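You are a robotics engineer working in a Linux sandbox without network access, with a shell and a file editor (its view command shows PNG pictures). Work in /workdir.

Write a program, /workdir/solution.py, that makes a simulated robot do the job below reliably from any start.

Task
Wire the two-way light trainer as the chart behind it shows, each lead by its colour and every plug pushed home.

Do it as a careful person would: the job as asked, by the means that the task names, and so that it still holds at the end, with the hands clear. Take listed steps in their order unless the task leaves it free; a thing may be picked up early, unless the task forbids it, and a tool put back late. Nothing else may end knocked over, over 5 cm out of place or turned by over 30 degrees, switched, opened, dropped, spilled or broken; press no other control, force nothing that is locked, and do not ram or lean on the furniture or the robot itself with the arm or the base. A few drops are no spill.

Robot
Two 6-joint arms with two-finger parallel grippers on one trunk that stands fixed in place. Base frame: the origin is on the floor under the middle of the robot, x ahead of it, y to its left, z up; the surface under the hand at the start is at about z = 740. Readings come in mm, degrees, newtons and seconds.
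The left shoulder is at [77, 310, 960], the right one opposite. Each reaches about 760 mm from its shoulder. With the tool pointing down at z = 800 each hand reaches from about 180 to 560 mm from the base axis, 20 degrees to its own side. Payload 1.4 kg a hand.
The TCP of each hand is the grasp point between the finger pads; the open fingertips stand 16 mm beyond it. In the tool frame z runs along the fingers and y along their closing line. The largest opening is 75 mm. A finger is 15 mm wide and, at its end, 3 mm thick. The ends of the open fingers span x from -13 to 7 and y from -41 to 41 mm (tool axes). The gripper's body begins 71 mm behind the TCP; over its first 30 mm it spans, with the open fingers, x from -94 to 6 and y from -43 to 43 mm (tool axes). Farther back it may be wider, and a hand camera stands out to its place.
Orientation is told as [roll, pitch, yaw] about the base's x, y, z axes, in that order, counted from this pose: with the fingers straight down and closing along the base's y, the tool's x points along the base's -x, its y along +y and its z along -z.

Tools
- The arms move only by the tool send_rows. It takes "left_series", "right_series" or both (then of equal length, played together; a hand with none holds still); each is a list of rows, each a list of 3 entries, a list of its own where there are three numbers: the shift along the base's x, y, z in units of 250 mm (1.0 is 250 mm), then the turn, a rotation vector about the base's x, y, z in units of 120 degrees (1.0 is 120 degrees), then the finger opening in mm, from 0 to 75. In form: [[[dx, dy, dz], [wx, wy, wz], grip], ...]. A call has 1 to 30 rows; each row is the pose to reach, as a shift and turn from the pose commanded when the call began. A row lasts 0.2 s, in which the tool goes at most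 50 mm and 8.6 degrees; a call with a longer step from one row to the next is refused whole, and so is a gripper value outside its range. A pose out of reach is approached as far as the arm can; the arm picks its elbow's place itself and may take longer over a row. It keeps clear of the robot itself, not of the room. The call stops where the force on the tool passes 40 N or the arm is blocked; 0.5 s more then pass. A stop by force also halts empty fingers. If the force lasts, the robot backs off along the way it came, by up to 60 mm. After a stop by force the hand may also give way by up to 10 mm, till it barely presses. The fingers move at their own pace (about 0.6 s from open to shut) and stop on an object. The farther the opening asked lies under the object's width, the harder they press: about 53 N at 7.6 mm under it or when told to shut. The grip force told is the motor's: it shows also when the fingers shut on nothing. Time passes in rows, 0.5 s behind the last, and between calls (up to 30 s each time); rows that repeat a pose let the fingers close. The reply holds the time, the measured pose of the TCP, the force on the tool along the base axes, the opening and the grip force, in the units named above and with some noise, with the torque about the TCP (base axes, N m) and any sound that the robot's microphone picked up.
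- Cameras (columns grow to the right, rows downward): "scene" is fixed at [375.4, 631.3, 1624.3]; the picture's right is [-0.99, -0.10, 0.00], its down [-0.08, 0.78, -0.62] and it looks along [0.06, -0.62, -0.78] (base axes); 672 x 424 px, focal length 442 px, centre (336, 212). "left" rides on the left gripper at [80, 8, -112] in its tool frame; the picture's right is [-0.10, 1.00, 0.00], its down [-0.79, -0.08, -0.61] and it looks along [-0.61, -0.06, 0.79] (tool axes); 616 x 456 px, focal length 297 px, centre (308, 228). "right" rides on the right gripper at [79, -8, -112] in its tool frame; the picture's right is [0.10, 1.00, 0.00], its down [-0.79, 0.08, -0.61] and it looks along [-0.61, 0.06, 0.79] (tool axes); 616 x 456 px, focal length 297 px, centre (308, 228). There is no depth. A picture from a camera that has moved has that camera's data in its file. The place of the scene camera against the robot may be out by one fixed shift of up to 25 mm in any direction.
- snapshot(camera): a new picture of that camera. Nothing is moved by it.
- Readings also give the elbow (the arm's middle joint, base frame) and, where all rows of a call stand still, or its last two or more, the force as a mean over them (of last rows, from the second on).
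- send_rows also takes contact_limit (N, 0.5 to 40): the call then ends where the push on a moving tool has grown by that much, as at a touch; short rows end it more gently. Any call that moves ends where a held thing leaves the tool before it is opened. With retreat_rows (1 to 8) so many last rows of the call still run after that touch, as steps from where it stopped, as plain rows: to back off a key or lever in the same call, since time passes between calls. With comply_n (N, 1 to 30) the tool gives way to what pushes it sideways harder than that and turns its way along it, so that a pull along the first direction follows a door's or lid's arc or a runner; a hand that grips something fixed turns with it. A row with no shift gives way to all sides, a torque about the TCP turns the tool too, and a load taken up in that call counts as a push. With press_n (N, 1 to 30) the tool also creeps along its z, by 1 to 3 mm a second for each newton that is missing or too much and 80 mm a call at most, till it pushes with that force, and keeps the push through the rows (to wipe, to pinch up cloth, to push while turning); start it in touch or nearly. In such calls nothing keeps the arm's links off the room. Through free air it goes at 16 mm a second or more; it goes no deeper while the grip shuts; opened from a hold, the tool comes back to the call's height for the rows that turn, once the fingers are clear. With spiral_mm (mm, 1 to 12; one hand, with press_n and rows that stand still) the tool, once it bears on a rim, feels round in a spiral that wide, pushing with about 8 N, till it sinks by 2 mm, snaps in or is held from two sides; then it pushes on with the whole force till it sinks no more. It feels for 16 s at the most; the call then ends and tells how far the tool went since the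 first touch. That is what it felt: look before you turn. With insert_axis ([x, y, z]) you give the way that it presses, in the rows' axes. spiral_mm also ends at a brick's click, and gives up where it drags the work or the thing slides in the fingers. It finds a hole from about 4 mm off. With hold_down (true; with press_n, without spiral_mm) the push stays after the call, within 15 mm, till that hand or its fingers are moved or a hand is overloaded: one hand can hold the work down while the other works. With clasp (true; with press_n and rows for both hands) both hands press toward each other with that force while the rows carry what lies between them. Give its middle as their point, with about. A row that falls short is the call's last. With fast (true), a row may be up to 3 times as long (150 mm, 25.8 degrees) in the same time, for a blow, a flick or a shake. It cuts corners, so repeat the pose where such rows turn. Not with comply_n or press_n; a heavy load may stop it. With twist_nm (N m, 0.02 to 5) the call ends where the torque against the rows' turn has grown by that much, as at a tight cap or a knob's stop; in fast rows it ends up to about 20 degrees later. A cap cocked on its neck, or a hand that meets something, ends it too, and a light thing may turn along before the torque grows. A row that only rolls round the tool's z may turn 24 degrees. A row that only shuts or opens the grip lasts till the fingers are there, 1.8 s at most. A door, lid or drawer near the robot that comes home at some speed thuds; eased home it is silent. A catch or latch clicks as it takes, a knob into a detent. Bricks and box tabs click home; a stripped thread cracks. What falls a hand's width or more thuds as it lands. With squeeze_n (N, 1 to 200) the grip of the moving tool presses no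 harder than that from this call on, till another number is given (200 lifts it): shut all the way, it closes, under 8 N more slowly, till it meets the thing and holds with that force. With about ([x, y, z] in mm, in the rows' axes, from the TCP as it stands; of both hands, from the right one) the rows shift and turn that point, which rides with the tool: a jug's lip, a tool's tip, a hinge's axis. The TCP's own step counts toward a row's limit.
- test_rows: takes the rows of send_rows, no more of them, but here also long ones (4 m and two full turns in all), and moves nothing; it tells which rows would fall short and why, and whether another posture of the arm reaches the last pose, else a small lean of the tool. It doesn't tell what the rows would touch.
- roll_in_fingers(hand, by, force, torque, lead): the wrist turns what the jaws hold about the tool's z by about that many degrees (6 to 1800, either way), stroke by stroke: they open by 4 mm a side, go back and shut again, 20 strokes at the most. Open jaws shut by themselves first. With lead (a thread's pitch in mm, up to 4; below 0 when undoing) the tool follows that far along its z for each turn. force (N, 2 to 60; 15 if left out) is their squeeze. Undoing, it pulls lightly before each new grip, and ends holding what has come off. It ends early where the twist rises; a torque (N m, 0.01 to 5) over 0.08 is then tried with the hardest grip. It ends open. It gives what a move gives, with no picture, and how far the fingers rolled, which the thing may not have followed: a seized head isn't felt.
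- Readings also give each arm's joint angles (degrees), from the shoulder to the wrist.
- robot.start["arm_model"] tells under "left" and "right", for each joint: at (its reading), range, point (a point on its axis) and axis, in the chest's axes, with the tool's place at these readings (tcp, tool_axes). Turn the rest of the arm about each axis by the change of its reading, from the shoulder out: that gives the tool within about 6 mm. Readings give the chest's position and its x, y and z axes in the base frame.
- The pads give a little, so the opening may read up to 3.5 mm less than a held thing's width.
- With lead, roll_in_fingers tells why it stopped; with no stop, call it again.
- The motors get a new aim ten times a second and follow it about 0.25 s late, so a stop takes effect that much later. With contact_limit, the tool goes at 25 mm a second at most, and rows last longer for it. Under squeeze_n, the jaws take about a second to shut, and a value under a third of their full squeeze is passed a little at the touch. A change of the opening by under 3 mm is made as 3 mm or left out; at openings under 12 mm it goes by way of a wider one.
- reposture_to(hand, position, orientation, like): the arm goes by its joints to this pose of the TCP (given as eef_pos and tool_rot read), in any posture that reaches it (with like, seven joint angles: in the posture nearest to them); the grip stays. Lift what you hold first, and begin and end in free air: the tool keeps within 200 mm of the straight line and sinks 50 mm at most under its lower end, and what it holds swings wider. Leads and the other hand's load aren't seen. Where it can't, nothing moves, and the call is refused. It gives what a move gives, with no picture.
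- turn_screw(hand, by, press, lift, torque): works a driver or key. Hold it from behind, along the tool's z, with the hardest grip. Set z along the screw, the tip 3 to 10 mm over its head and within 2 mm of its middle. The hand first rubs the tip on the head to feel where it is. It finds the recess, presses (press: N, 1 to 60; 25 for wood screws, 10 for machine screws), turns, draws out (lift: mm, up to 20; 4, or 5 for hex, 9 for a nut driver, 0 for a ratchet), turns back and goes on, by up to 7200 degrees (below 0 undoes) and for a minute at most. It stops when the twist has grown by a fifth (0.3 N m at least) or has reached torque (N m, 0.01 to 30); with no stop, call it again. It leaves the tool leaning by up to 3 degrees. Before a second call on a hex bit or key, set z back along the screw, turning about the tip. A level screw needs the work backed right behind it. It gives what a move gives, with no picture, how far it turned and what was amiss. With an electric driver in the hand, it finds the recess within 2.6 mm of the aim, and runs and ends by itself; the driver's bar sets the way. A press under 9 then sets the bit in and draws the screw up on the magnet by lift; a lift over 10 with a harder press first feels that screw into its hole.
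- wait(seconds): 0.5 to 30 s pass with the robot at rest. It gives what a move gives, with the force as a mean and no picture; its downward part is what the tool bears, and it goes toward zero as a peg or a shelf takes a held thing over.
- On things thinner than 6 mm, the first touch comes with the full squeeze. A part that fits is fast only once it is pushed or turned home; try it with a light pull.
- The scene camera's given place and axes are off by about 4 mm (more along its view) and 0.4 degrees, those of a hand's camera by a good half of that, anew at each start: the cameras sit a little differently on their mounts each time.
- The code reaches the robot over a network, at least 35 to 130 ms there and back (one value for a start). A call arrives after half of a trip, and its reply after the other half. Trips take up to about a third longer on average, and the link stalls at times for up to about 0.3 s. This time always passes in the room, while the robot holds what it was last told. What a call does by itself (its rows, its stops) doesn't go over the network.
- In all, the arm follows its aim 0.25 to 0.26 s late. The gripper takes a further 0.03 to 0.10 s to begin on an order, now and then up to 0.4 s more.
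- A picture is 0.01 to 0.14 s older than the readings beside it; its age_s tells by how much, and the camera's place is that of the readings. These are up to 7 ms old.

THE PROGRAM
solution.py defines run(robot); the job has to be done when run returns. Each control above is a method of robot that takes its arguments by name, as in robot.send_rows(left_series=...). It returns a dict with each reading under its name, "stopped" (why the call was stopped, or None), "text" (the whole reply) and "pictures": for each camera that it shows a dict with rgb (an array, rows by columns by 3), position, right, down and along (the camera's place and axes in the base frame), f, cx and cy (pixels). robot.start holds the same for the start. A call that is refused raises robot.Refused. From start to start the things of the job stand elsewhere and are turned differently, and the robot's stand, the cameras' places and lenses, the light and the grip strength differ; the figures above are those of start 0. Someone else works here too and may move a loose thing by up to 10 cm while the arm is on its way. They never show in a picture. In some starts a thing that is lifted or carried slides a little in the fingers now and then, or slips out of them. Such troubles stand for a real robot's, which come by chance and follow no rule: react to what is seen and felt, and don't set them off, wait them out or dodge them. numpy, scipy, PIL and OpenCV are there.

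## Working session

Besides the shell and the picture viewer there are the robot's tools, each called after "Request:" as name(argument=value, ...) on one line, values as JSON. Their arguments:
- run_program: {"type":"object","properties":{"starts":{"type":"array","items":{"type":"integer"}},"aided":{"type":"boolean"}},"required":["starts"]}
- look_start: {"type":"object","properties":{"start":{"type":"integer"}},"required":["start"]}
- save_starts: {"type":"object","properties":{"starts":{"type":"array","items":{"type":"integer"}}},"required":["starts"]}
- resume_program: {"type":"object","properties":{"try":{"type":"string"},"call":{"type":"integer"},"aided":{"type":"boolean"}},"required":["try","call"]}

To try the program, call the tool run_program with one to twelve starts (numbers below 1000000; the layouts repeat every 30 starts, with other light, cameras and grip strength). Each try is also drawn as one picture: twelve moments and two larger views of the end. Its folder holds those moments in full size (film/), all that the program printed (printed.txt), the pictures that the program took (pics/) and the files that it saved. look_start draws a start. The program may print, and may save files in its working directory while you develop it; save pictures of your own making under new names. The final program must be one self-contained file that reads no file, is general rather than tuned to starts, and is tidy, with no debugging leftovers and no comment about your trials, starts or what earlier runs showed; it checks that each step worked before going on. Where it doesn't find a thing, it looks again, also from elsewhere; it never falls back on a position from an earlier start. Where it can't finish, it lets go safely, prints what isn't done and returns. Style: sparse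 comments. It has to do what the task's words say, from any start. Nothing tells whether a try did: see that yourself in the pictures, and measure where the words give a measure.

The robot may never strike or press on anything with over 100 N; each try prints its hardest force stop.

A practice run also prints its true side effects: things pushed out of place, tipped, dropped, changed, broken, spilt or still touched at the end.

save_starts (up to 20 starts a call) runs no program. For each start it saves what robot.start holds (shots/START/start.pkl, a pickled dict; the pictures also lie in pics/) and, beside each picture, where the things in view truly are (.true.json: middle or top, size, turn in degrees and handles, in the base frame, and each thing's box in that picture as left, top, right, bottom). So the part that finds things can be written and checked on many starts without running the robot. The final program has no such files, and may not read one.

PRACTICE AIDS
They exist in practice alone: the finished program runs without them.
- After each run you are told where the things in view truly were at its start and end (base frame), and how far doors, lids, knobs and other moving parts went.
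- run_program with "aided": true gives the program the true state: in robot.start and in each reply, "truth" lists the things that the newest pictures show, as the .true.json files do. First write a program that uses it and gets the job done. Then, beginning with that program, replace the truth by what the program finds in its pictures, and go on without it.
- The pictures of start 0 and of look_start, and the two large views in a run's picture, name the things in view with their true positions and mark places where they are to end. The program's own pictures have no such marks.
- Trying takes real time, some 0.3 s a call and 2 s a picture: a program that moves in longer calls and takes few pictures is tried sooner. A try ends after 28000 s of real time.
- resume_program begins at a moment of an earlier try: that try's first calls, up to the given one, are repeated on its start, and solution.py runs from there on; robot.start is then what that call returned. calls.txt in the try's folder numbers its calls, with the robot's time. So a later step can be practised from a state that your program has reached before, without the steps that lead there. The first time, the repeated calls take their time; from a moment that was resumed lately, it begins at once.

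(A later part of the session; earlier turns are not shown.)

View /workdir/dev/t.png

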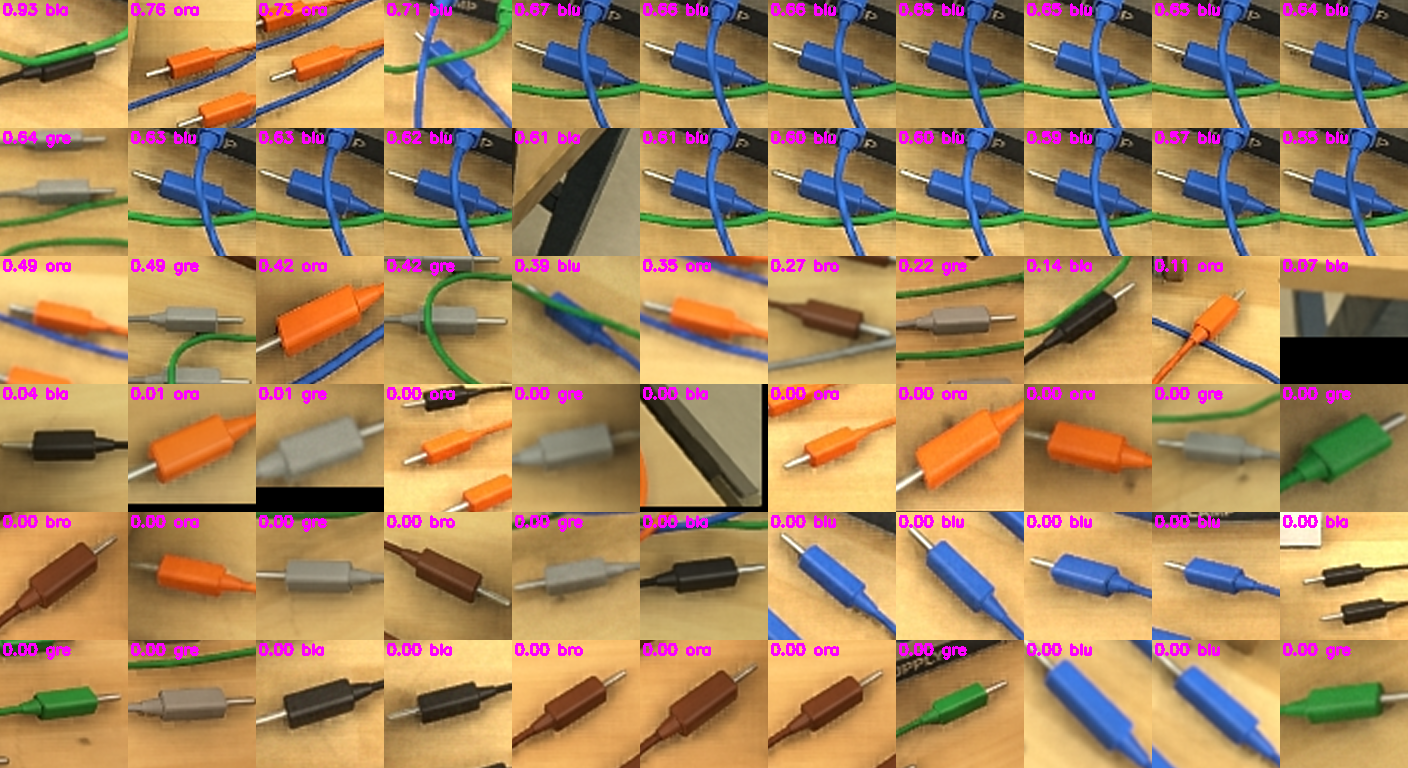

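```bash
cd /workdir/dev; wc -l p*_*.py; cat mk.sh; cat p1_geom.py p2_arm.py
```

```text
  167 p1_geom.py
  191 p2_arm.py
  179 p3_face.py
  219 p4_plug.py
   39 p4b_hand.py
  100 p5_move.py
  167 p6_plan.py
  450 p7_job.py
 1512 total
#!/bin/bash
# usage: mk.sh parts... -> solution.py
cd /workdir/dev; cat p[1-9]*_*.py > ../solution.py; python3 -m py_compile ../solution.py && wc -l ../solution.py
"""Wire the two-way light trainer: find each plug, pick it up and push it into its socket."""
import collections
import itertools
import pickle, time, traceback  #DBG

import cv2
import numpy as np
from scipy.optimize import least_squares, minimize

TABLE = 740.0
SIDES = ('left', 'right')

# Trainer frame: origin in the middle of the socket row, x into the panel, y left, z up.
SOCKET_HEIGHT = 40.0
GROUP = 126.0
SOCKET_Y = [-((i // 3 - 1.5) * GROUP + (i % 3 - 1) * 36.0) for i in range(12)]
SOCKET_LABELS = 'PE N L COM 1 2 1 2 COM L N PE'.split()
CHART = {'green': (0, 11), 'blue': (1, 10), 'brown': (2, 3),
         'black': (4, 6), 'grey': (5, 7), 'orange': (8, 9)}
CORD_LENGTH = {**dict.fromkeys(CHART, 300.0), 'green': 580.0, 'blue': 510.0}
TABLE_EDGE = -182.0
YELLOW_LABEL = np.array([52.0, 189.0, 34.0])

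# Plug frame: origin in the middle of the body, x along the pin.
BODY, HALF, PIN, TAIL = 15.0, 6.0, 31.0, 24.0
HOME = 14.3

DOWN = np.diag([-1.0, 1.0, -1.0])
LOG, LIMIT = [], 1250  #DBG
cv2.setNumThreads(1)  #DBG
def dbg(*a):  #DBG
    with open('dbg.txt', 'a') as f:  #DBG
        print(*[np.round(x, 1).tolist() if isinstance(x, (np.ndarray, float, np.floating)) else x for x in a], file=f)  #DBG


def rot(degrees):
    return cv2.Rodrigues(np.radians(np.asarray(degrees, float)))[0]


def rotvec(R):
    return np.degrees(cv2.Rodrigues(R)[0].ravel())


def about(axis, degrees):
    angle = np.radians(degrees)
    i, j = (axis + 1) % 3, (axis + 2) % 3
    R = np.zeros(np.shape(angle) + (3, 3))
    R[..., axis, axis] = 1
    R[..., i, i] = R[..., j, j] = np.cos(angle)
    R[..., j, i], R[..., i, j] = np.sin(angle), -np.sin(angle)
    return R


def rot_z(degrees):
    return about(2, degrees)


def wrap(degrees):
    return (degrees + 180.0) % 360.0 - 180.0


def heading(v):
    return np.degrees(np.arctan2(v[..., 1], v[..., 0]))


def direction(degrees):
    return rot_z(degrees)[..., 0]


def norm(v):
    return np.linalg.norm(v, axis=-1)


def ramp(x, zero, one):
    return np.clip((x - zero) / (one - zero), 0, 1)


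def blur(image, sigma):
    return cv2.GaussianBlur(image, (0, 0), sigma)


def corners(xs, ys, zs):
    return np.array(list(itertools.product(xs, ys, zs)), float)


def hand_rotation(yaw, tilt=0.0, roll=0.0):
    """Fingers down, leaning forward by tilt and rolled about the forward direction."""
    return rot_z(yaw) @ about(0, roll) @ about(1, -tilt) @ DOWN


def hand_angles(R):
    """The yaw, tilt and roll of hand_rotation."""
    M = R @ DOWN
    return np.degrees([np.arctan2(-M[0, 1], M[1, 1]), np.arctan2(M[2, 0], M[2, 2]), np.arcsin(M[2, 1])])


class Pose:
    """One rigid pose, or an array of them."""

    def __init__(self, p, R=np.eye(3)):
        self.p, self.R = np.array(p, float), R

    def __matmul__(self, other):
        return Pose((self.R @ other.p[..., None])[..., 0] + self.p, self.R @ other.R)

    def __call__(self, points):
        return np.asarray(points) @ self.R.swapaxes(-1, -2) + (self.p if self.p.ndim == 1 else self.p[..., None, :])

    def __getitem__(self, index):
        return Pose(self.p[index], self.R[index])

    def inv(self):
        back = self.R.swapaxes(-1, -2)
        return Pose(-(back @ self.p[..., None])[..., 0], back)

    def moved(self, shift):
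        return Pose(self.p + shift, self.R)

    @property
    def yaw(self):
        return heading(self.R[..., 0])


class Camera:
    """A pinhole camera; its pose is given in the frame of the points it projects."""

    def __init__(self, pose, f, centre):
        self.pose, self.f, self.centre = pose, f, np.array(centre, float)

    def at(self, pose):
        return Camera(pose, self.f, self.centre)

    def seen_from(self, frame):
        return self.at(frame.inv() @ self.pose)

    def project(self, points):
        q = (points - self.pose.p) @ self.pose.R
        return q[..., :2] / np.maximum(q[..., 2:], 5.0) * self.f + self.centre

    def ray(self, pixels):
        d = (np.asarray(pixels, float) - self.centre) / self.f
        return np.concatenate([d, np.ones_like(d[..., :1])], -1) @ self.pose.R.T

    def on_level(self, pixels, z):
        d = self.ray(pixels)
        return self.pose.p + d * (z - self.pose.p[2]) / np.minimum(d[..., 2:], -1e-3)

    def sample(self, images, points):
        uv = self.project(points).astype(np.float32)
        return [cv2.remap(im, uv[..., 0], uv[..., 1], cv2.INTER_LINEAR) for im in images]

    def silhouette(self, solids, shape, grow=0):
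        mask = np.zeros(shape[:2], np.uint8)
        for solid in solids:
            if ((solid - self.pose.p) @ self.pose.R[:, 2]).max() > 5:
                hull = cv2.convexHull(self.project(solid).round().astype(np.int32))
                cv2.fillConvexPoly(mask, hull, 1)
        return cv2.dilate(mask, np.ones((2 * grow + 1,) * 2, np.uint8)).astype(np.float32)


def stated_camera(picture):
    axes = np.array([picture['right'], picture['down'], picture['along']], float).T
    u, _, vt = np.linalg.svd(axes)
    return Camera(Pose(picture['position'], u @ vt), picture['f'],
                  (picture['cx'] - 0.5, picture['cy'] - 0.5))


FINGER = np.array([[8, 0, 16], [8, 3, 16], [-4, 0, 16], [-4, 3, 16], [8, 7, -8], [-20, 0, -8],
                   [-20, 7, -8], [8, 27, -52], [8, 26, -66], [8, 0, -66], [-52, 0, -52],
                   [-52, 27, -52], [-94, 27, -66], [-94, 0, -66]], float)
FINGER_APEX = np.array([8.5, 1.2, 12.5])
JOINTS = [0, 1, 3, 4, 5, 6]
STICTION = np.array([0.45, 0.9, 0.9, 0.65, 0.55, 0.55])
STIFFNESS = np.array([80.0, 80.0, 80.0, 12.0, 11.0, 11.0])
DETOURS = corners((0, 12, -12, 30, -30, 60, -60, 90, -90), (0, -12, -25, 10),
                  (0, 10, -10, 22, -22, 40, -40, 65, -65, 100, -100, 150, -150, -220))


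def fingertips(opening):
    return corners((8, -4), (-opening / 2 - 3, opening / 2 + 3), (16,))


def gripper_solids(opening):
    solids = [part * [1, s, 1] + [0, s * opening / 2, 0]
              for s in (1, -1) for part in (FINGER[:7], FINGER[4:])]
    return solids + [corners((8, -94), (-46, 46), (-64, -100))]


class Setback(Exception):
    """A step did not work and has to be begun again."""


class Lost(Setback):
    """A thing was not found."""


class Arm:
    """Kinematics of one arm, with the errors between its readings and its true pose."""

    def __init__(self, start, side):
        model, chest = start['arm_model'][side], np.array(start['chest position'], float)
        self.side, self.sign = side, 1 if side == 'left' else -1
        self.q0 = np.array(model['at'], float)[JOINTS]
        # The elbow is kept bent and the wrist off the trunk.
        low, high = np.array(model['range'], float)[JOINTS].T
        self.low = np.maximum(low + 2, [-110, -25, 24, -90, 30, -180])
        self.high = np.minimum(high - 2, [110, 110, 160, 90, 150, 180])
        self.points = np.array(model['point'], float)[JOINTS] + chest
        axes = np.array(model['axis'], float)[JOINTS]
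        self.axes = axes / np.linalg.norm(axes, axis=1)[:, None]
        self.tool0 = Pose(np.array(model['tcp']) + chest, rot(rotvec(np.array(model['tool_axes']).T)))
        self.base = self.points[0]
        self.measure_links()
        self.q = self.q0.copy()
        self.read(start)
        self.cmd, self.aim = self.q.copy(), self.fk(self.q)
        self.grip = 75.0
        self.lens = stated_camera(start['pictures'][side])
        self.stated_mount = self.fk(self.q).inv() @ self.lens.pose
        self.mount_shift = np.zeros(3)
        # Six joint offsets, sag of shoulder and elbow with reach, turn of the camera on its mount.
        self.errors = np.zeros(11)

    def measure_links(self):
        tool, _, points = self.chain(np.array([0.0, 0, 90, 90, 90, 0]))
        wrist = np.r_[points[5, :2], points[4, 2]]
        self.wrist, self.drop = tool.inv()(wrist), points[3, 2] - wrist[2]
        self.shoulder = (points[1] - self.base)[[2, 0]]
        self.links = np.diff(points[1:4, [2, 0]], axis=0)

    def read(self, reply):
        roll, pitch, yaw = reply[self.side + '_tool_rot']
        R = rot_z(yaw) @ about(1, pitch) @ about(0, roll) @ DOWN
        self.q = self.joints_of(Pose(reply[self.side + '_eef_pos'], R),
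                                np.array(reply[self.side + '_joint angles'], float)[JOINTS])
        self.opening = reply[self.side + '_opening']
        self.force = np.array(reply[self.side + '_ft_force'], float)

    def joints_of(self, pose, near):
        q = self.ik(pose, near)
        return near if q is None else q

    def chain(self, q):
        R, t, axes, points = np.eye(3), np.zeros(3), [], []
        for axis, point, angle in zip(self.axes, self.points, q - self.q0):
            axes.append(R @ axis)
            points.append(R @ point + t)
            R = R @ rot(axis * angle)
            t = points[-1] - R @ point
        return Pose(t, R) @ self.tool0, np.array(axes), np.array(points)

    def fk(self, q):
        return self.chain(q)[0]

    def ik(self, pose, q):
        q = np.array(q, float)
        for _ in range(25):
            tool, axes, points = self.chain(q)
            J = np.vstack([np.radians(np.cross(axes, tool.p - points)).T, axes.T])
            error = np.r_[pose.p - tool.p, rotvec(pose.R @ tool.R.T)]
            if np.abs(error).max() < 0.005:
                return q
            step = np.linalg.solve(J.T @ J + 1e-4 * np.eye(6), J.T @ error)
            q += step * min(1.0, 25.0 / np.abs(step).max())
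        return None

    def joint_error(self, q, errors=None):
        e = self.errors if errors is None else errors
        return e[:6] + np.array([0, e[6], e[7], 0, 0, 0]) * (q[..., 1:2] - 30.0) / 30.0

    def tool(self, q=None, errors=None):
        q = self.q if q is None else q
        return self.fk(q + self.joint_error(q, errors))

    def mount(self, errors=None):
        e = self.errors if errors is None else errors
        # Turned about the fingertips, whose place in the picture is known.
        turn, pivot = rot(e[8:]), FINGER_APEX * [1, 0, 1]
        return Pose(pivot - turn @ pivot, turn) @ self.stated_mount.moved(self.mount_shift)

    def posture(self, pose):
        """Joint readings, in closed form, that put the true tool at each pose."""
        wrist = pose.p + pose.R @ self.wrist - self.base
        azimuth = heading(wrist)
        M = rot_z(-azimuth) @ pose.R @ DOWN
        pitch = np.arctan2(M[..., 0, 2], M[..., 2, 2])
        span = np.stack([wrist[..., 2] + self.drop * np.cos(pitch),
                         norm(wrist[..., :2]) + self.drop * np.sin(pitch)], -1) - self.shoulder
        (a, b), (upper, fore) = norm(self.links), heading(self.links)
        bend = np.arccos(np.clip((norm(span) ** 2 - a * a - b * b) / (2 * a * b), -1, 1))
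        q1 = heading(span) - np.degrees(np.arctan2(b * np.sin(bend), a + b * np.cos(bend))) - upper
        q2 = 90 + np.degrees(bend) - (fore - upper)
        q = np.stack([-self.sign * azimuth, q1, q2, 180 + np.degrees(pitch) - q1 - q2,
                      90 - self.sign * np.degrees(np.arcsin(np.clip(M[..., 1, 2], -1, 1))),
                      self.sign * np.degrees(np.arctan2(M[..., 1, 0], M[..., 1, 1]))], -1)
        return q - self.joint_error(q)

    def leeway(self, pose):
        """Degrees left to the nearest joint limit."""
        q = self.posture(pose)
        return np.minimum(q - self.low, self.high - q).min(-1)

    def solve(self, pose):
        q = self.posture(pose)
        if self.leeway(pose) < -1:
            raise Setback('a pose is out of reach')
        q = self.joints_of(pose, q + self.joint_error(q))
        return q - self.joint_error(q)

    def near(self, p, yaw, tilt=25.0, roll=0.0):
        """Joints for the reachable pose that is most like the one given."""
        turn, lean, pull = DETOURS.T
        outward = rot_z(heading(p - self.base))[:, 0]
        poses = Pose(p + pull[:, None] * outward, hand_rotation(yaw + turn, tilt + lean, roll))
        cost = np.abs(DETOURS) @ [0.7, 1, 1] + 100 * np.maximum(0, 3 - self.leeway(poses))
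        return np.clip(self.posture(poses[cost.argmin()]), self.low, self.high)

    def give(self, q, force, point, torque=np.zeros(3)):
        """How far the soft joints must be aimed beyond q to exert a force at a point of the tool."""
        tool, axes, points = self.chain(q + self.joint_error(q))
        return np.degrees((axes * (np.cross(tool(point) - points, force) / 1000 + torque)).sum(1) / STIFFNESS)


class View:
    """One picture of a hand camera."""

    def __init__(self, arm, picture):
        self.arm, self.rgb, self.opening = arm, np.asarray(picture['rgb']), arm.opening
        self.q = arm.joints_of(stated_camera(picture).pose @ arm.stated_mount.inv(), arm.q)
        self.in_hand = arm.lens.at(arm.mount())
        self.free = 1 - self.in_hand.silhouette(gripper_solids(self.opening), self.rgb.shape, 4)
        self.measured = None

    @property
    def camera(self):
        return self.arm.lens.at(self.measured or self.arm.tool(self.q) @ self.arm.mount())


def fingertip_shift(arm, views):
    """How far the camera sits from its stated place, by the tips of the open fingers."""
    bright = np.max([v.rgb.max(-1) for v in views], 0).astype(np.float32)
    tips = np.array([FINGER_APEX * [1, s, 1] + [0, s * views[0].opening / 2, 0] for s in (-1, 1)])
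    found = []
    for u, v in arm.lens.at(arm.stated_mount).project(tips):
        patch = cv2.resize(cv2.getRectSubPix(bright, (41, 51), (u, v + 5)), None, fx=4, fy=4,
                           interpolation=cv2.INTER_CUBIC)
        dark = patch < (np.percentile(patch, 4) + np.percentile(patch[:120], 60)) / 2
        _, labels, stats, _ = cv2.connectedComponentsWithStats(dark.astype(np.uint8))
        rows, cols = np.nonzero(labels == 1 + stats[1:, 4].argmax())
        band = cols[(rows > rows.min() + 8) & (rows < rows.min() + 24)]
        if not 3 < len(band) / 60 < 11:
            return None
        found.append([u - 20.4 + band.mean() / 4, v - 20.4 + rows.min() / 4])
    fit = least_squares(lambda d: (arm.lens.at(arm.stated_mount.moved(d)).project(tips) - found).ravel(),
                        np.zeros(3))
    return fit.x if np.abs(fit.fun).max() < 1.0 and norm(fit.x) < 12 else None
```

```bash
cd /workdir/dev; cat p3_face.py
```

```text
def arc(x, z, a, b, start, end):
    t = np.radians(np.linspace(start, end, 12))
    return list(zip(x + a * np.cos(t), z + b * np.sin(t)))


GLYPHS = {
    'N': [[(-3.8, 15.8), (-3.8, 26.2), (3.8, 15.8), (3.8, 26.2)]],
    'L': [[(-2.8, 26.2), (-2.8, 16), (4, 16)]],
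    '1': [[(-2.8, 24.3), (0.4, 26.2), (0.4, 16)], [(-2.9, 16), (3.4, 16)]],
    '2': [arc(0, 23.5, 2.9, 2.8, 170, -35) + [(-3.1, 16.8), (-3.1, 16), (3.3, 16)]],
    'PE': [[(-8.2, 16), (-8.2, 25.5)] + arc(-4.4, 22.9, 2.7, 2.6, 90, -90) + [(-8.2, 20.3)],
           [(8.2, 25.5), (2.1, 25.5), (2.1, 16.2), (8.4, 16.2)], [(2.1, 21), (7.8, 21)]],
    'COM': [arc(-9.4, 21, 3.5, 3.7, 40, 320), arc(-0.6, 21, 3.5, 3.7, 0, 360),
            [(5.7, 17.2), (5.7, 24.8), (9, 17.2), (12.3, 24.8), (12.3, 17.2)]]}
PANEL_Y, PANEL_Z, CELL = 270, 42, 12


def draw_panel(k=8):
    image = np.full((2 * PANEL_Z * k, 2 * PANEL_Y * k), 160, np.uint8)

    def pixel(u, v):
        return int(round((u + PANEL_Y) * k - 0.5)), int(round((PANEL_Z - v) * k - 0.5))

    cv2.rectangle(image, pixel(-PANEL_Y, PANEL_Z), pixel(PANEL_Y, 34), 240, -1)
    for i, text in enumerate((21, 39, 50, 14)):
        u = (i - 1.5) * GROUP
        cv2.rectangle(image, pixel(u - 60, -19), pixel(u + 60, -35), 50, -1)
        cv2.rectangle(image, pixel(u - text, -23), pixel(u + text, -31.2), 100, -1)
    for u in (-GROUP, 0, GROUP):
        cv2.rectangle(image, pixel(u - 0.5, 34), pixel(u + 0.5, -38), 50, -1)
    for y, label in zip(SOCKET_Y, SOCKET_LABELS):
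        for radius, shade in ((8.4, 40), (4.8, 160), (2.7, 45)):
            cv2.circle(image, pixel(-y, 0), round(radius * k), shade, -1)
        for stroke in GLYPHS[label]:
            line = np.array([pixel(u - y, v) for u, v in stroke])
            cv2.polylines(image, [line], False, 35, int(k * (1.5 if label == 'COM' else 1.9)))
    return image.astype(np.float32)


def panel_grid(half_y, half_z, k=1):
    y, z = np.meshgrid(half_y - (np.arange(2 * half_y * k) + 0.5) / k,
                       half_z - (np.arange(2 * half_z * k) + 0.5) / k)
    return np.stack([0 * y, y, z], -1)


def masked_blur(image, mask, sigma):
    return blur(image * mask, sigma) / (blur(mask, sigma) + 1e-3)


def band_pass(image, mask):
    d = masked_blur(image, mask, 2.5) - masked_blur(image, mask, 9)
    return d / np.sqrt(blur(d * d * mask, 12) + 25) * mask


class PanelLevel:
    """The drawn front panel at k pixels per mm, blurred by sigma mm."""

    def __init__(self, k, sigma, least):
        self.k, self.sigma, self.least, self.points = k, sigma, least, panel_grid(PANEL_Y, PANEL_Z, k)
        small = cv2.resize(draw_panel(), None, fx=k / 8, fy=k / 8, interpolation=cv2.INTER_AREA)
        self.image = blur(small, np.hypot(sigma, 0.45) * k)
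        self.gradient = -k * np.stack(np.gradient(self.image)[::-1], -1)
        y, z = self.points[..., 1], self.points[..., 2]
        self.valid = ((np.abs(y) < 252) & (z > -37.5) & (z < 40)).astype(np.float32)

    def cells(self, a):
        n, (h, w) = CELL * self.k, a.shape[:2]
        return a.reshape(h // n, n, w // n, n, -1).transpose(0, 2, 1, 3, 4).reshape(h * w // n ** 2, n * n, -1)


class Panel:
    """Finds a camera's pose in the trainer frame by matching the printed front panel."""

    def __init__(self):
        self.levels = [PanelLevel(1, 2.5, 0.3), PanelLevel(1, 1.2, 0.5), PanelLevel(2, 0.5, 0.6)]
        self.bands = band_pass(self.levels[1].image, self.levels[1].valid)

    def slide(self, grey, free, camera, reach):
        image, mask = camera.sample([grey, free], panel_grid(PANEL_Y + reach[0], PANEL_Z + reach[1]))
        match = cv2.matchTemplate(band_pass(image, (mask > 0.99).astype(np.float32)), self.bands, cv2.TM_CCORR)
        _, best, _, (col, row) = cv2.minMaxLoc(match)
        return best, camera.at(camera.pose.moved([0, col - reach[0], row - reach[1]]))

    def refine(self, grey, free, camera, schedule):
        """Returns the camera, the matched cells, their share of those in view, and the covariance."""
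        prior, total = np.diag([20.0 ** -2] * 3 + [np.radians(3) ** -2] * 3), np.zeros(6)
        for level in (self.levels[i] for i in schedule):
            image, mask = camera.sample([grey, free], level.points)
            mask = (mask > 0.99).astype(np.float32)
            w = level.cells((blur(mask, level.sigma * level.k) > 0.9) * level.valid)
            count = w.sum(1, keepdims=True) + 1e-6
            seen, drawn, gradient = [
                (a - (a * w).sum(1, keepdims=True) / count) * w for a in
                map(level.cells, (masked_blur(image, mask, level.sigma * level.k), level.image, level.gradient))]
            dd, ss = (drawn ** 2).sum((1, 2)) + 1e-6, (seen ** 2).sum((1, 2)) + 1e-6
            match, gain = (seen * drawn).sum((1, 2)) / np.sqrt(dd * ss), np.sqrt(ss / dd)
            usable = (count.ravel() > 0.4 * w.shape[1]) & (dd > 100 * count.ravel())
            if usable.sum() < 10:
                return camera, 0, 0.0, None
            relative = gain / np.median(gain[usable])
            weight = 6 * (usable & (match > level.least) & (relative > 0.35) & (relative < 2.5)) / (dd * (1.06 - match))
            gradient = gradient - drawn * (gradient * drawn).sum(1, keepdims=True) / dd[:, None, None]
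            H = gradient.transpose(0, 2, 1) @ gradient * weight[:, None, None]
            b = (gradient * (drawn - seen / gain[:, None, None])).sum(1) * weight[:, None]
            ray = level.cells(level.points).mean(1) - camera.pose.p
            motion = np.concatenate([np.tile(np.eye(3), (len(ray), 1, 1)),
                                     np.cross(np.eye(3), ray[:, None]).transpose(0, 2, 1)], 2)
            J = motion[:, 1:] - ray[:, 1:, None] / ray[:, :1, None] * motion[:, :1]
            information = (J.transpose(0, 2, 1) @ H @ J).sum(0) + prior
            step = np.linalg.solve(information, np.einsum('cia,ci->a', J, b) - prior @ total)
            total += step
            camera = camera.at(Pose(camera.pose.p - step[:3], rot(-np.degrees(step[3:])) @ camera.pose.R))
        matched = int((match[usable] > 0.75).sum())
        return camera, matched, matched / usable.sum(), np.linalg.inv(information)

    def locate(self, view, guesses, reach, hidden=()):
        grey = view.rgb[..., :2].min(-1).astype(np.float32)
        free = view.free * (1 - guesses[0].silhouette(hidden, grey.shape, 2))
        starts = sorted((self.slide(grey, free, g, reach) for g in guesses), key=lambda s: -s[0])[:5]
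        rough = [self.refine(grey, free, camera, (0, 0, 0, 1, 1)) for _, camera in starts]
        return self.refine(grey, free, max(rough, key=lambda r: r[1])[0], (1, 2, 2, 2))


class Calibration:
    """Fits the trainer's place and the arms' errors to sightings of the panel and touches of the table."""
    SPREAD = np.array([1.0, 0.7, 0.7, 2.5, 2.5, 2.5, 0.3, 0.3, 0.3, 0.3, 0.3])
    AHEAD = np.array([0.0, 0.0, 180.0])

    def __init__(self, arms):
        self.arms, self.records = arms, []
        self.place = np.array([0.0, 0.0, TABLE + SOCKET_HEIGHT, 0.0])

    @property
    def trainer(self):
        return Pose(self.place[:3], rot_z(self.place[3]))

    def count(self, arm):
        return sum(owner is arm for owner, _ in self.records)

    def add_sighting(self, view, seen, covariance):
        arm, q, G = view.arm, view.q, np.diag([1.0] * 3 + [np.degrees(1)] * 3)
        G[:3, 3:] = np.cross(np.eye(3), seen.R @ self.AHEAD).T
        spread = 9 * G @ covariance @ G.T + np.diag([0.8 ** 2] * 3 + [0.25 ** 2] * 3)
        whiten = np.linalg.cholesky(np.linalg.inv(spread)).T

        def misfit(place, errors):
            camera = Pose(place[:3], rot_z(place[3])).inv() @ arm.tool(q, errors) @ arm.mount(errors)
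            return whiten @ np.r_[seen(self.AHEAD) - camera(self.AHEAD), rotvec(seen.R @ camera.R.T)]

        self.add(arm, misfit)

    def add_touch(self, arm):
        q, tips = arm.q, fingertips(arm.opening)
        self.add(arm, lambda place, errors: arm.tool(q, errors)(tips)[:, 2:].min(0) - TABLE)

    def add(self, arm, misfit):
        self.records.append((arm, misfit))
        x = np.concatenate([self.place] + [arm.errors for arm in self.arms])
        spread = np.r_[1e3, 1e3, 1.5, 1e2, self.SPREAD, self.SPREAD]
        mean = np.r_[self.place[:2], TABLE + SOCKET_HEIGHT, self.place[3], np.zeros(22)]
        rows = []
        for arm, misfit in self.records[:12] + self.records[12:][-28:]:
            index = np.r_[:4, np.arange(11) + 4 + 11 * self.arms.index(arm)]
            r = misfit(x[:4], x[index[4:]])
            J = np.zeros((len(r), len(x)))
            for i, y in zip(index, x[index] + 0.05 * np.eye(15)):
                J[:, i] = (misfit(y[:4], y[4:]) - r) / 0.05
            rows.append((r, J))
        step = np.zeros(len(x))
        for i in range(5):
            A, b = np.diag(spread ** -2.0), (mean - x) / spread ** 2
            for r, J in rows:
                weight = 1 / (1 + norm(r + J @ step) ** 2 / (4 + 2 * len(r))) if i else 1.0
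                A, b = A + weight * J.T @ J, b - weight * J.T @ r
            step = np.linalg.solve(A, b)
        x = x + step
        self.place = x[:4]
        for i, arm in enumerate(self.arms):
            arm.errors = x[4 + 11 * i:15 + 11 * i]
```

```bash
cd /workdir/dev; cat p4_plug.py
```

```text
def ring(x, radius):
    t = np.radians(np.arange(0, 360, 45))
    return np.stack([0 * t + x, radius * np.cos(t), radius * np.sin(t)], -1)


PLUG_BODY = np.vstack([corners((1 - BODY, BODY - 1), (-HALF, HALF), (-4.4, 4.4)),
                       corners((1 - BODY, BODY - 1), (-4.4, 4.4), (-HALF, HALF)), ring(-BODY, 5.2), ring(BODY, 5.2)])
PLUG_TAIL = np.vstack([ring(-BODY, 3.9), ring(-TAIL, 2.5)])
PLUG_PIN = np.vstack([ring(BODY, 2.0), ring(PIN, 2.0)])
TRAINER_SOLIDS = [corners((-2, 102), (-271, 271), (-40, 36)), corners((12, 92), (-225, 105), (34, 50)),
                  corners((25, 80), (-215, -163), (34, 72))]
FLANKS = corners(np.arange(-13, 14), np.r_[-16:-8, 9:17], (2 - HALF,))
PLUG_TOP = corners(np.arange(-13, 13), np.arange(-3, 3.1, 1), (HALF,))

Plug = collections.namedtuple('Plug', 'score pose dirt')


def colour_features(rgb, free=1.0):
    """Log ratios red/green and blue/green and log brightness, with the wood as reference."""
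    image = rgb.astype(np.float32)
    r, g, b = np.moveaxis(image + 1, -1, 0)
    wood = (r > 1.08 * g) & (r < 1.5 * g) & (b < 0.75 * g) & (b > 0.42 * g) & (g > 70) & (free > 0)
    if wood.sum() > 500:
        image = image * (np.float32([205, 165, 100]) / np.median(image[wood], 0))
    r, g, b = np.moveaxis(np.log(blur(image, 0.6) + 10), -1, 0)
    return r - g, b - g, (r + g + b) / 3


def colour_map(features, colour):
    red, blue, light = features
    tests = {
        'blue': lambda: [ramp(blue - red, -0.1, 0.45), ramp(blue, -0.1, 0.1)],
        'green': lambda: [ramp(red, -0.05, -0.4), ramp(blue, -0.1, -0.35)],
        'orange': lambda: [ramp(red, 0.33, 0.52), ramp(blue + 0.5 * light, 1.85, 1.65) + ramp(light, 4.45, 4.65)],
        'brown': lambda: [ramp(red + 0.25 * blue, 0.14, 0.26), ramp(light, 4.85, 4.5), ramp(blue, -0.95, -0.75)],
        'grey': lambda: [ramp(blue - red, -0.55, -0.3), ramp(blue - red, 0.3, 0.1), ramp(red, -0.2, -0.08),
                         ramp(light, 4.1, 4.4)],
        'black': lambda: [ramp(light, 4.7, 4.3), ramp(red, 0.36, 0.24), ramp(red, -0.25, -0.1), ramp(blue, 0.3, 0.1)],
        'wood': lambda: [ramp(red, 0.08, 0.14), ramp(red, 0.45, 0.36), ramp(blue, -0.28, -0.38), ramp(light, 4.2, 4.5)],
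        'yellow': lambda: [ramp(blue, -0.85, -1.05), ramp(red, 0.42, 0.34), ramp(red, 0.0, 0.08), ramp(light, 4.3, 4.5)],
    }
    return np.min(tests[colour](), 0).astype(np.float32)


def strangers(colour):
    """The bright colours that cannot be taken for this one."""
    return [c for c in ('green', 'blue', 'orange') if c != colour and (c, colour) != ('orange', 'brown')]


def yellow_labels(rgb, camera):
    """Trainer poses suggested by its yellow supply label."""
    mask = colour_map(colour_features(rgb), 'yellow') > 0.5
    mask = cv2.morphologyEx(mask.astype(np.uint8), cv2.MORPH_CLOSE, np.ones((3, 3), np.uint8))
    found = []
    for contour in cv2.findContours(mask, cv2.RETR_EXTERNAL, cv2.CHAIN_APPROX_NONE)[0]:
        if len(contour) > 30:
            outline = camera.on_level(contour[:, 0], TABLE + SOCKET_HEIGHT + YELLOW_LABEL[2])[:, :2].astype(np.float32)
            centre, size, angle = cv2.minAreaRect(outline)
            if 50 < min(size) and max(size) < 110 and cv2.contourArea(outline) > 0.7 * size[0] * size[1]:
                yaw = (angle + 45) % 90 - 45
                place = np.r_[centre, TABLE + SOCKET_HEIGHT] - rot_z(yaw) @ (YELLOW_LABEL * [1, 1, 0])
                found.append((abs(min(size) - 72) + abs(max(size) - 80), Pose(place, rot_z(yaw))))
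    return found


def lying(x, y, yaw, table=TABLE):
    return Pose(np.stack([x, y, 0 * x + table + HALF], -1), rot_z(yaw))


class Patch:
    """An enlarged cut-out of some maps, on which solids can be drawn to a fraction of a pixel."""

    def __init__(self, camera, maps, centre, radius):
        depth = max((centre - camera.pose.p) @ camera.pose.R[:, 2], 40.0)
        zoom = 2.5 * depth / camera.f
        size = int(2.5 * 2 * radius)
        self.camera = Camera(camera.pose, camera.f * zoom,
                             (camera.centre - camera.project(centre)) * zoom + size / 2)
        warp = np.c_[np.eye(2) * zoom, self.camera.centre - camera.centre * zoom]
        self.maps = [cv2.warpAffine(m, warp, (size, size)) for m in maps]

    def draw(self, solids, pose):
        mask = np.zeros(self.maps[0].shape, np.uint8)
        for solid in solids:
            hull = cv2.convexHull((self.camera.project(pose(solid)) * 16).astype(np.int32))
            cv2.fillConvexPoly(mask, hull, 255, cv2.LINE_AA, 4)
        return mask.astype(np.float32) / 255


def climb(score, start, steps, evaluations=90):
    simplex = np.vstack([start, start + np.diag(steps)])
    return minimize(lambda x: -score(x), start, method='Nelder-Mead',
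                    options={'initial_simplex': simplex, 'maxfev': evaluations, 'xatol': 0.1, 'fatol': 1e9}).x


class TableScan:
    """Looks for plugs that lie on the table in one picture."""

    def __init__(self, rgb, camera, free, hidden):
        self.camera = camera
        self.free = free * (1 - camera.silhouette(hidden, rgb.shape, 1))
        self.features = colour_features(rgb, self.free)
        self.wood = colour_map(self.features, 'wood')
        self.other = {c: colour_map(self.features, c) for c in CHART}

    def sees(self, points):
        steep = norm(points - self.camera.pose.p) < 2.0 * (self.camera.pose.p[2] - TABLE)
        return steep & (self.camera.sample([self.free], points)[0] > 0.99)

    def candidates(self, colour, centre, radius):
        """Peaks of a bar-shaped filter, turned in steps, over the table seen from above."""
        axis = np.arange(-radius, radius + 1, 2.0)
        y, x = np.meshgrid(centre[1] + axis, centre[0] + axis)
        points = np.stack([x, y, 0 * x + TABLE + HALF], -1)
        own, wood, free = self.camera.sample([self.other[colour] * self.free, self.wood * self.free, self.free], points)
        own *= np.linalg.norm(points - self.camera.pose.p, axis=-1) < 3.0 * (self.camera.pose.p[2] - TABLE)
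        dy, dx = np.meshgrid(np.arange(-24, 25, 2.0), np.arange(-24, 25, 2.0))
        responses = []
        for angle in np.radians(np.arange(0, 180, 15)):
            along = np.abs(dx * np.cos(angle) + dy * np.sin(angle))
            across = np.abs(dy * np.cos(angle) - dx * np.sin(angle))
            core, flank = 1.0 * (along < 15) * (across < 5), 1.0 * (along < 15) * (across > 11) * (across < 17)
            responses.append(cv2.filter2D(own, -1, core / core.sum() - 0.7 * flank / flank.sum()))
        best = np.max(responses, 0) * (blur(wood, 10) > 0.15 * blur(free, 10))
        peaks = np.argwhere((best > 0.42) & (best == cv2.dilate(best, np.ones((5, 5), np.uint8))))
        peaks = sorted(map(tuple, peaks), key=lambda rc: -best[rc])[:6]
        return [np.array([x[rc], y[rc], 15.0 * np.argmax([r[rc] for r in responses])]) for rc in peaks]

    def fit(self, colour, start):
        """Fits the plug's outline; returns its score and pose."""
        others = np.max([m for c, m in self.other.items() if c != colour], 0) * (1 - self.other[colour])
        patch = Patch(self.camera, [self.other[colour], others, self.free, self.wood], lying(*start).p, 62)
        own, others, free, wood = patch.maps
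        gain = (2 * own - 1 + 0.7 * others) * free
        x = climb(lambda x: (gain * patch.draw([PLUG_BODY, PLUG_TAIL], lying(*x))).sum(), start, [2, 2, 8])
        pose = lying(*x)
        body = patch.draw([PLUG_BODY], pose)
        margin = cv2.dilate(body, np.ones((19, 19), np.uint8)) - cv2.dilate(body, np.ones((7, 7), np.uint8))

        def share(image, mask, unseen):
            return ((image * mask * free).sum() + 20 * unseen) / ((mask * free).sum() + 20)

        def outside(solid):
            return patch.draw([solid], pose) * (1 - body)

        cord = max(share(own, outside(np.vstack([ring(-TAIL, 1), ring(-TAIL - 16, 1) + [0, s, -1]])), 0.4)
                   for s in range(-8, 9, 2))
        score = (share(own + 0.5 * others, body, 0) - share(own, margin, 0)
                 + 0.4 * (share(own, outside(PLUG_TAIL), 0.4) + cord - 2)
                 - 0.3 * share(own, outside(PLUG_PIN * [1, 1.8, 1.8]), 0.4)
                 - 0.3 * share(own, outside(np.vstack([ring(PIN + 3, 1.5), ring(PIN + 12, 1.5)])), 0.2)
                 - ramp(share(wood, margin, 0), 0.25, 0.0) * 0.5
                 - ramp((body * free).sum() / (body.sum() + 1), 0.85, 0.3))
        return score, pose

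    def dirt(self, colour, pose):
        """How much lies where the fingers would go; a cord across the plug counts double."""
        free = self.free * (1 - self.camera.silhouette([pose(PLUG_BODY)], self.free.shape, 3))
        wood, own, seen = self.camera.sample([self.wood, self.other[colour], free], pose(FLANKS)[None])
        bright = np.max([self.other[c] for c in strangers(colour)], 0)
        return (((1 - wood + own) * seen).sum() / (seen.sum() + 20)
                + self.camera.sample([bright], pose(PLUG_TOP)[None])[0].mean())

    def plugs(self, colour, centre, radius):
        fits = [self.fit(colour, start + [0, 0, flip])
                for start in self.candidates(colour, centre, radius) for flip in (0, 180)]
        found = []
        for score, pose in sorted(fits, key=lambda f: -f[0]):
            if score > 0.3 and all(norm(pose.p - other.pose.p) > 11 for other in found):
                found.append(Plug(score, pose, self.dirt(colour, pose)))
        return found

    def cord(self, colour, near):
        """The piece of cord that runs through or close by a pose, or None."""
        shift, turn, _ = corners(np.arange(-12, 12.1, 0.5), np.arange(-30, 31, 10), (0,)).T
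        poses = near @ Pose(np.outer(shift, [0, 1, 0]), rot_z(turn))
        core, flanks = [self.camera.sample([self.other[colour] * self.free], poses(corners(np.arange(-9, 10), ys, (2 - HALF,))))[0]
                        for ys in ((-1, 0, 1), (-6, 6))]
        score = core.mean(1) - flanks.mean(1) - np.abs(shift) / 80
        return poses[score.argmax()] if score.max() > 0.3 else None


class TableMap:
    """The table round the trainer as last seen from above: bare wood and each lead's colour."""
    POINTS = corners(np.arange(-200, 261, 2), np.arange(-560, 561, 2), (2 - SOCKET_HEIGHT,)).reshape(231, 561, 3)
    TURNS = np.array([0, 8, -8, 20, -20])

    def __init__(self):
        self.layers = {name: np.zeros(self.POINTS.shape[:2], np.float32) for name in ('wood', *CHART)}

    def update(self, scan, trainer):
        points = trainer(self.POINTS)
        seen = scan.sees(points) & (self.POINTS[..., 0] > TABLE_EDGE)
        for name, image in {'wood': scan.wood, **scan.other}.items():
            self.layers[name][seen] = scan.camera.sample([blur(image, 0.6)], points)[0][seen]

    def at(self, name, points):
        cells = np.float32((points[..., :2] - self.POINTS[0, 0, :2]) / 2)
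        return cv2.remap(self.layers[name], cells[..., 1], cells[..., 0], cv2.INTER_LINEAR)

    def trace(self, colour, start, yaw, length):
        """Follows a cord from a point in steps of 5 mm, as far as it shows."""
        paths, yaws, scores = start[None, None, :2], np.array([yaw]), np.zeros(1)
        best, best_path = 0, paths[0]
        for _ in range(int(length / 5)):
            yaws = yaws[:, None] + self.TURNS
            ends = paths[:, -1:] + 5 * direction(yaws)[..., :2]
            fresh = (norm(ends[:, :, None] - paths[:, None, :-3]) > 5).all(-1)
            scores = (scores[:, None] + 2.5 * self.at(colour, ends) * fresh - self.at('wood', ends) - 0.15
                      - np.abs(self.TURNS) / 50).ravel()
            order, ends, yaws = np.argsort(-scores), ends.reshape(-1, 2), yaws.ravel()
            keep = order[np.sort(np.unique(np.c_[ends // 2, yaws // 12][order], axis=0, return_index=True)[1])[:200]]
            paths = np.concatenate([paths[keep // len(self.TURNS)], ends[keep, None]], 1)
            yaws, scores = yaws[keep], scores[keep]
            if scores[0] > best:
                best, best_path = scores[0], paths[0]
            elif scores[0] < best - 16:
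                break
        return best_path
```

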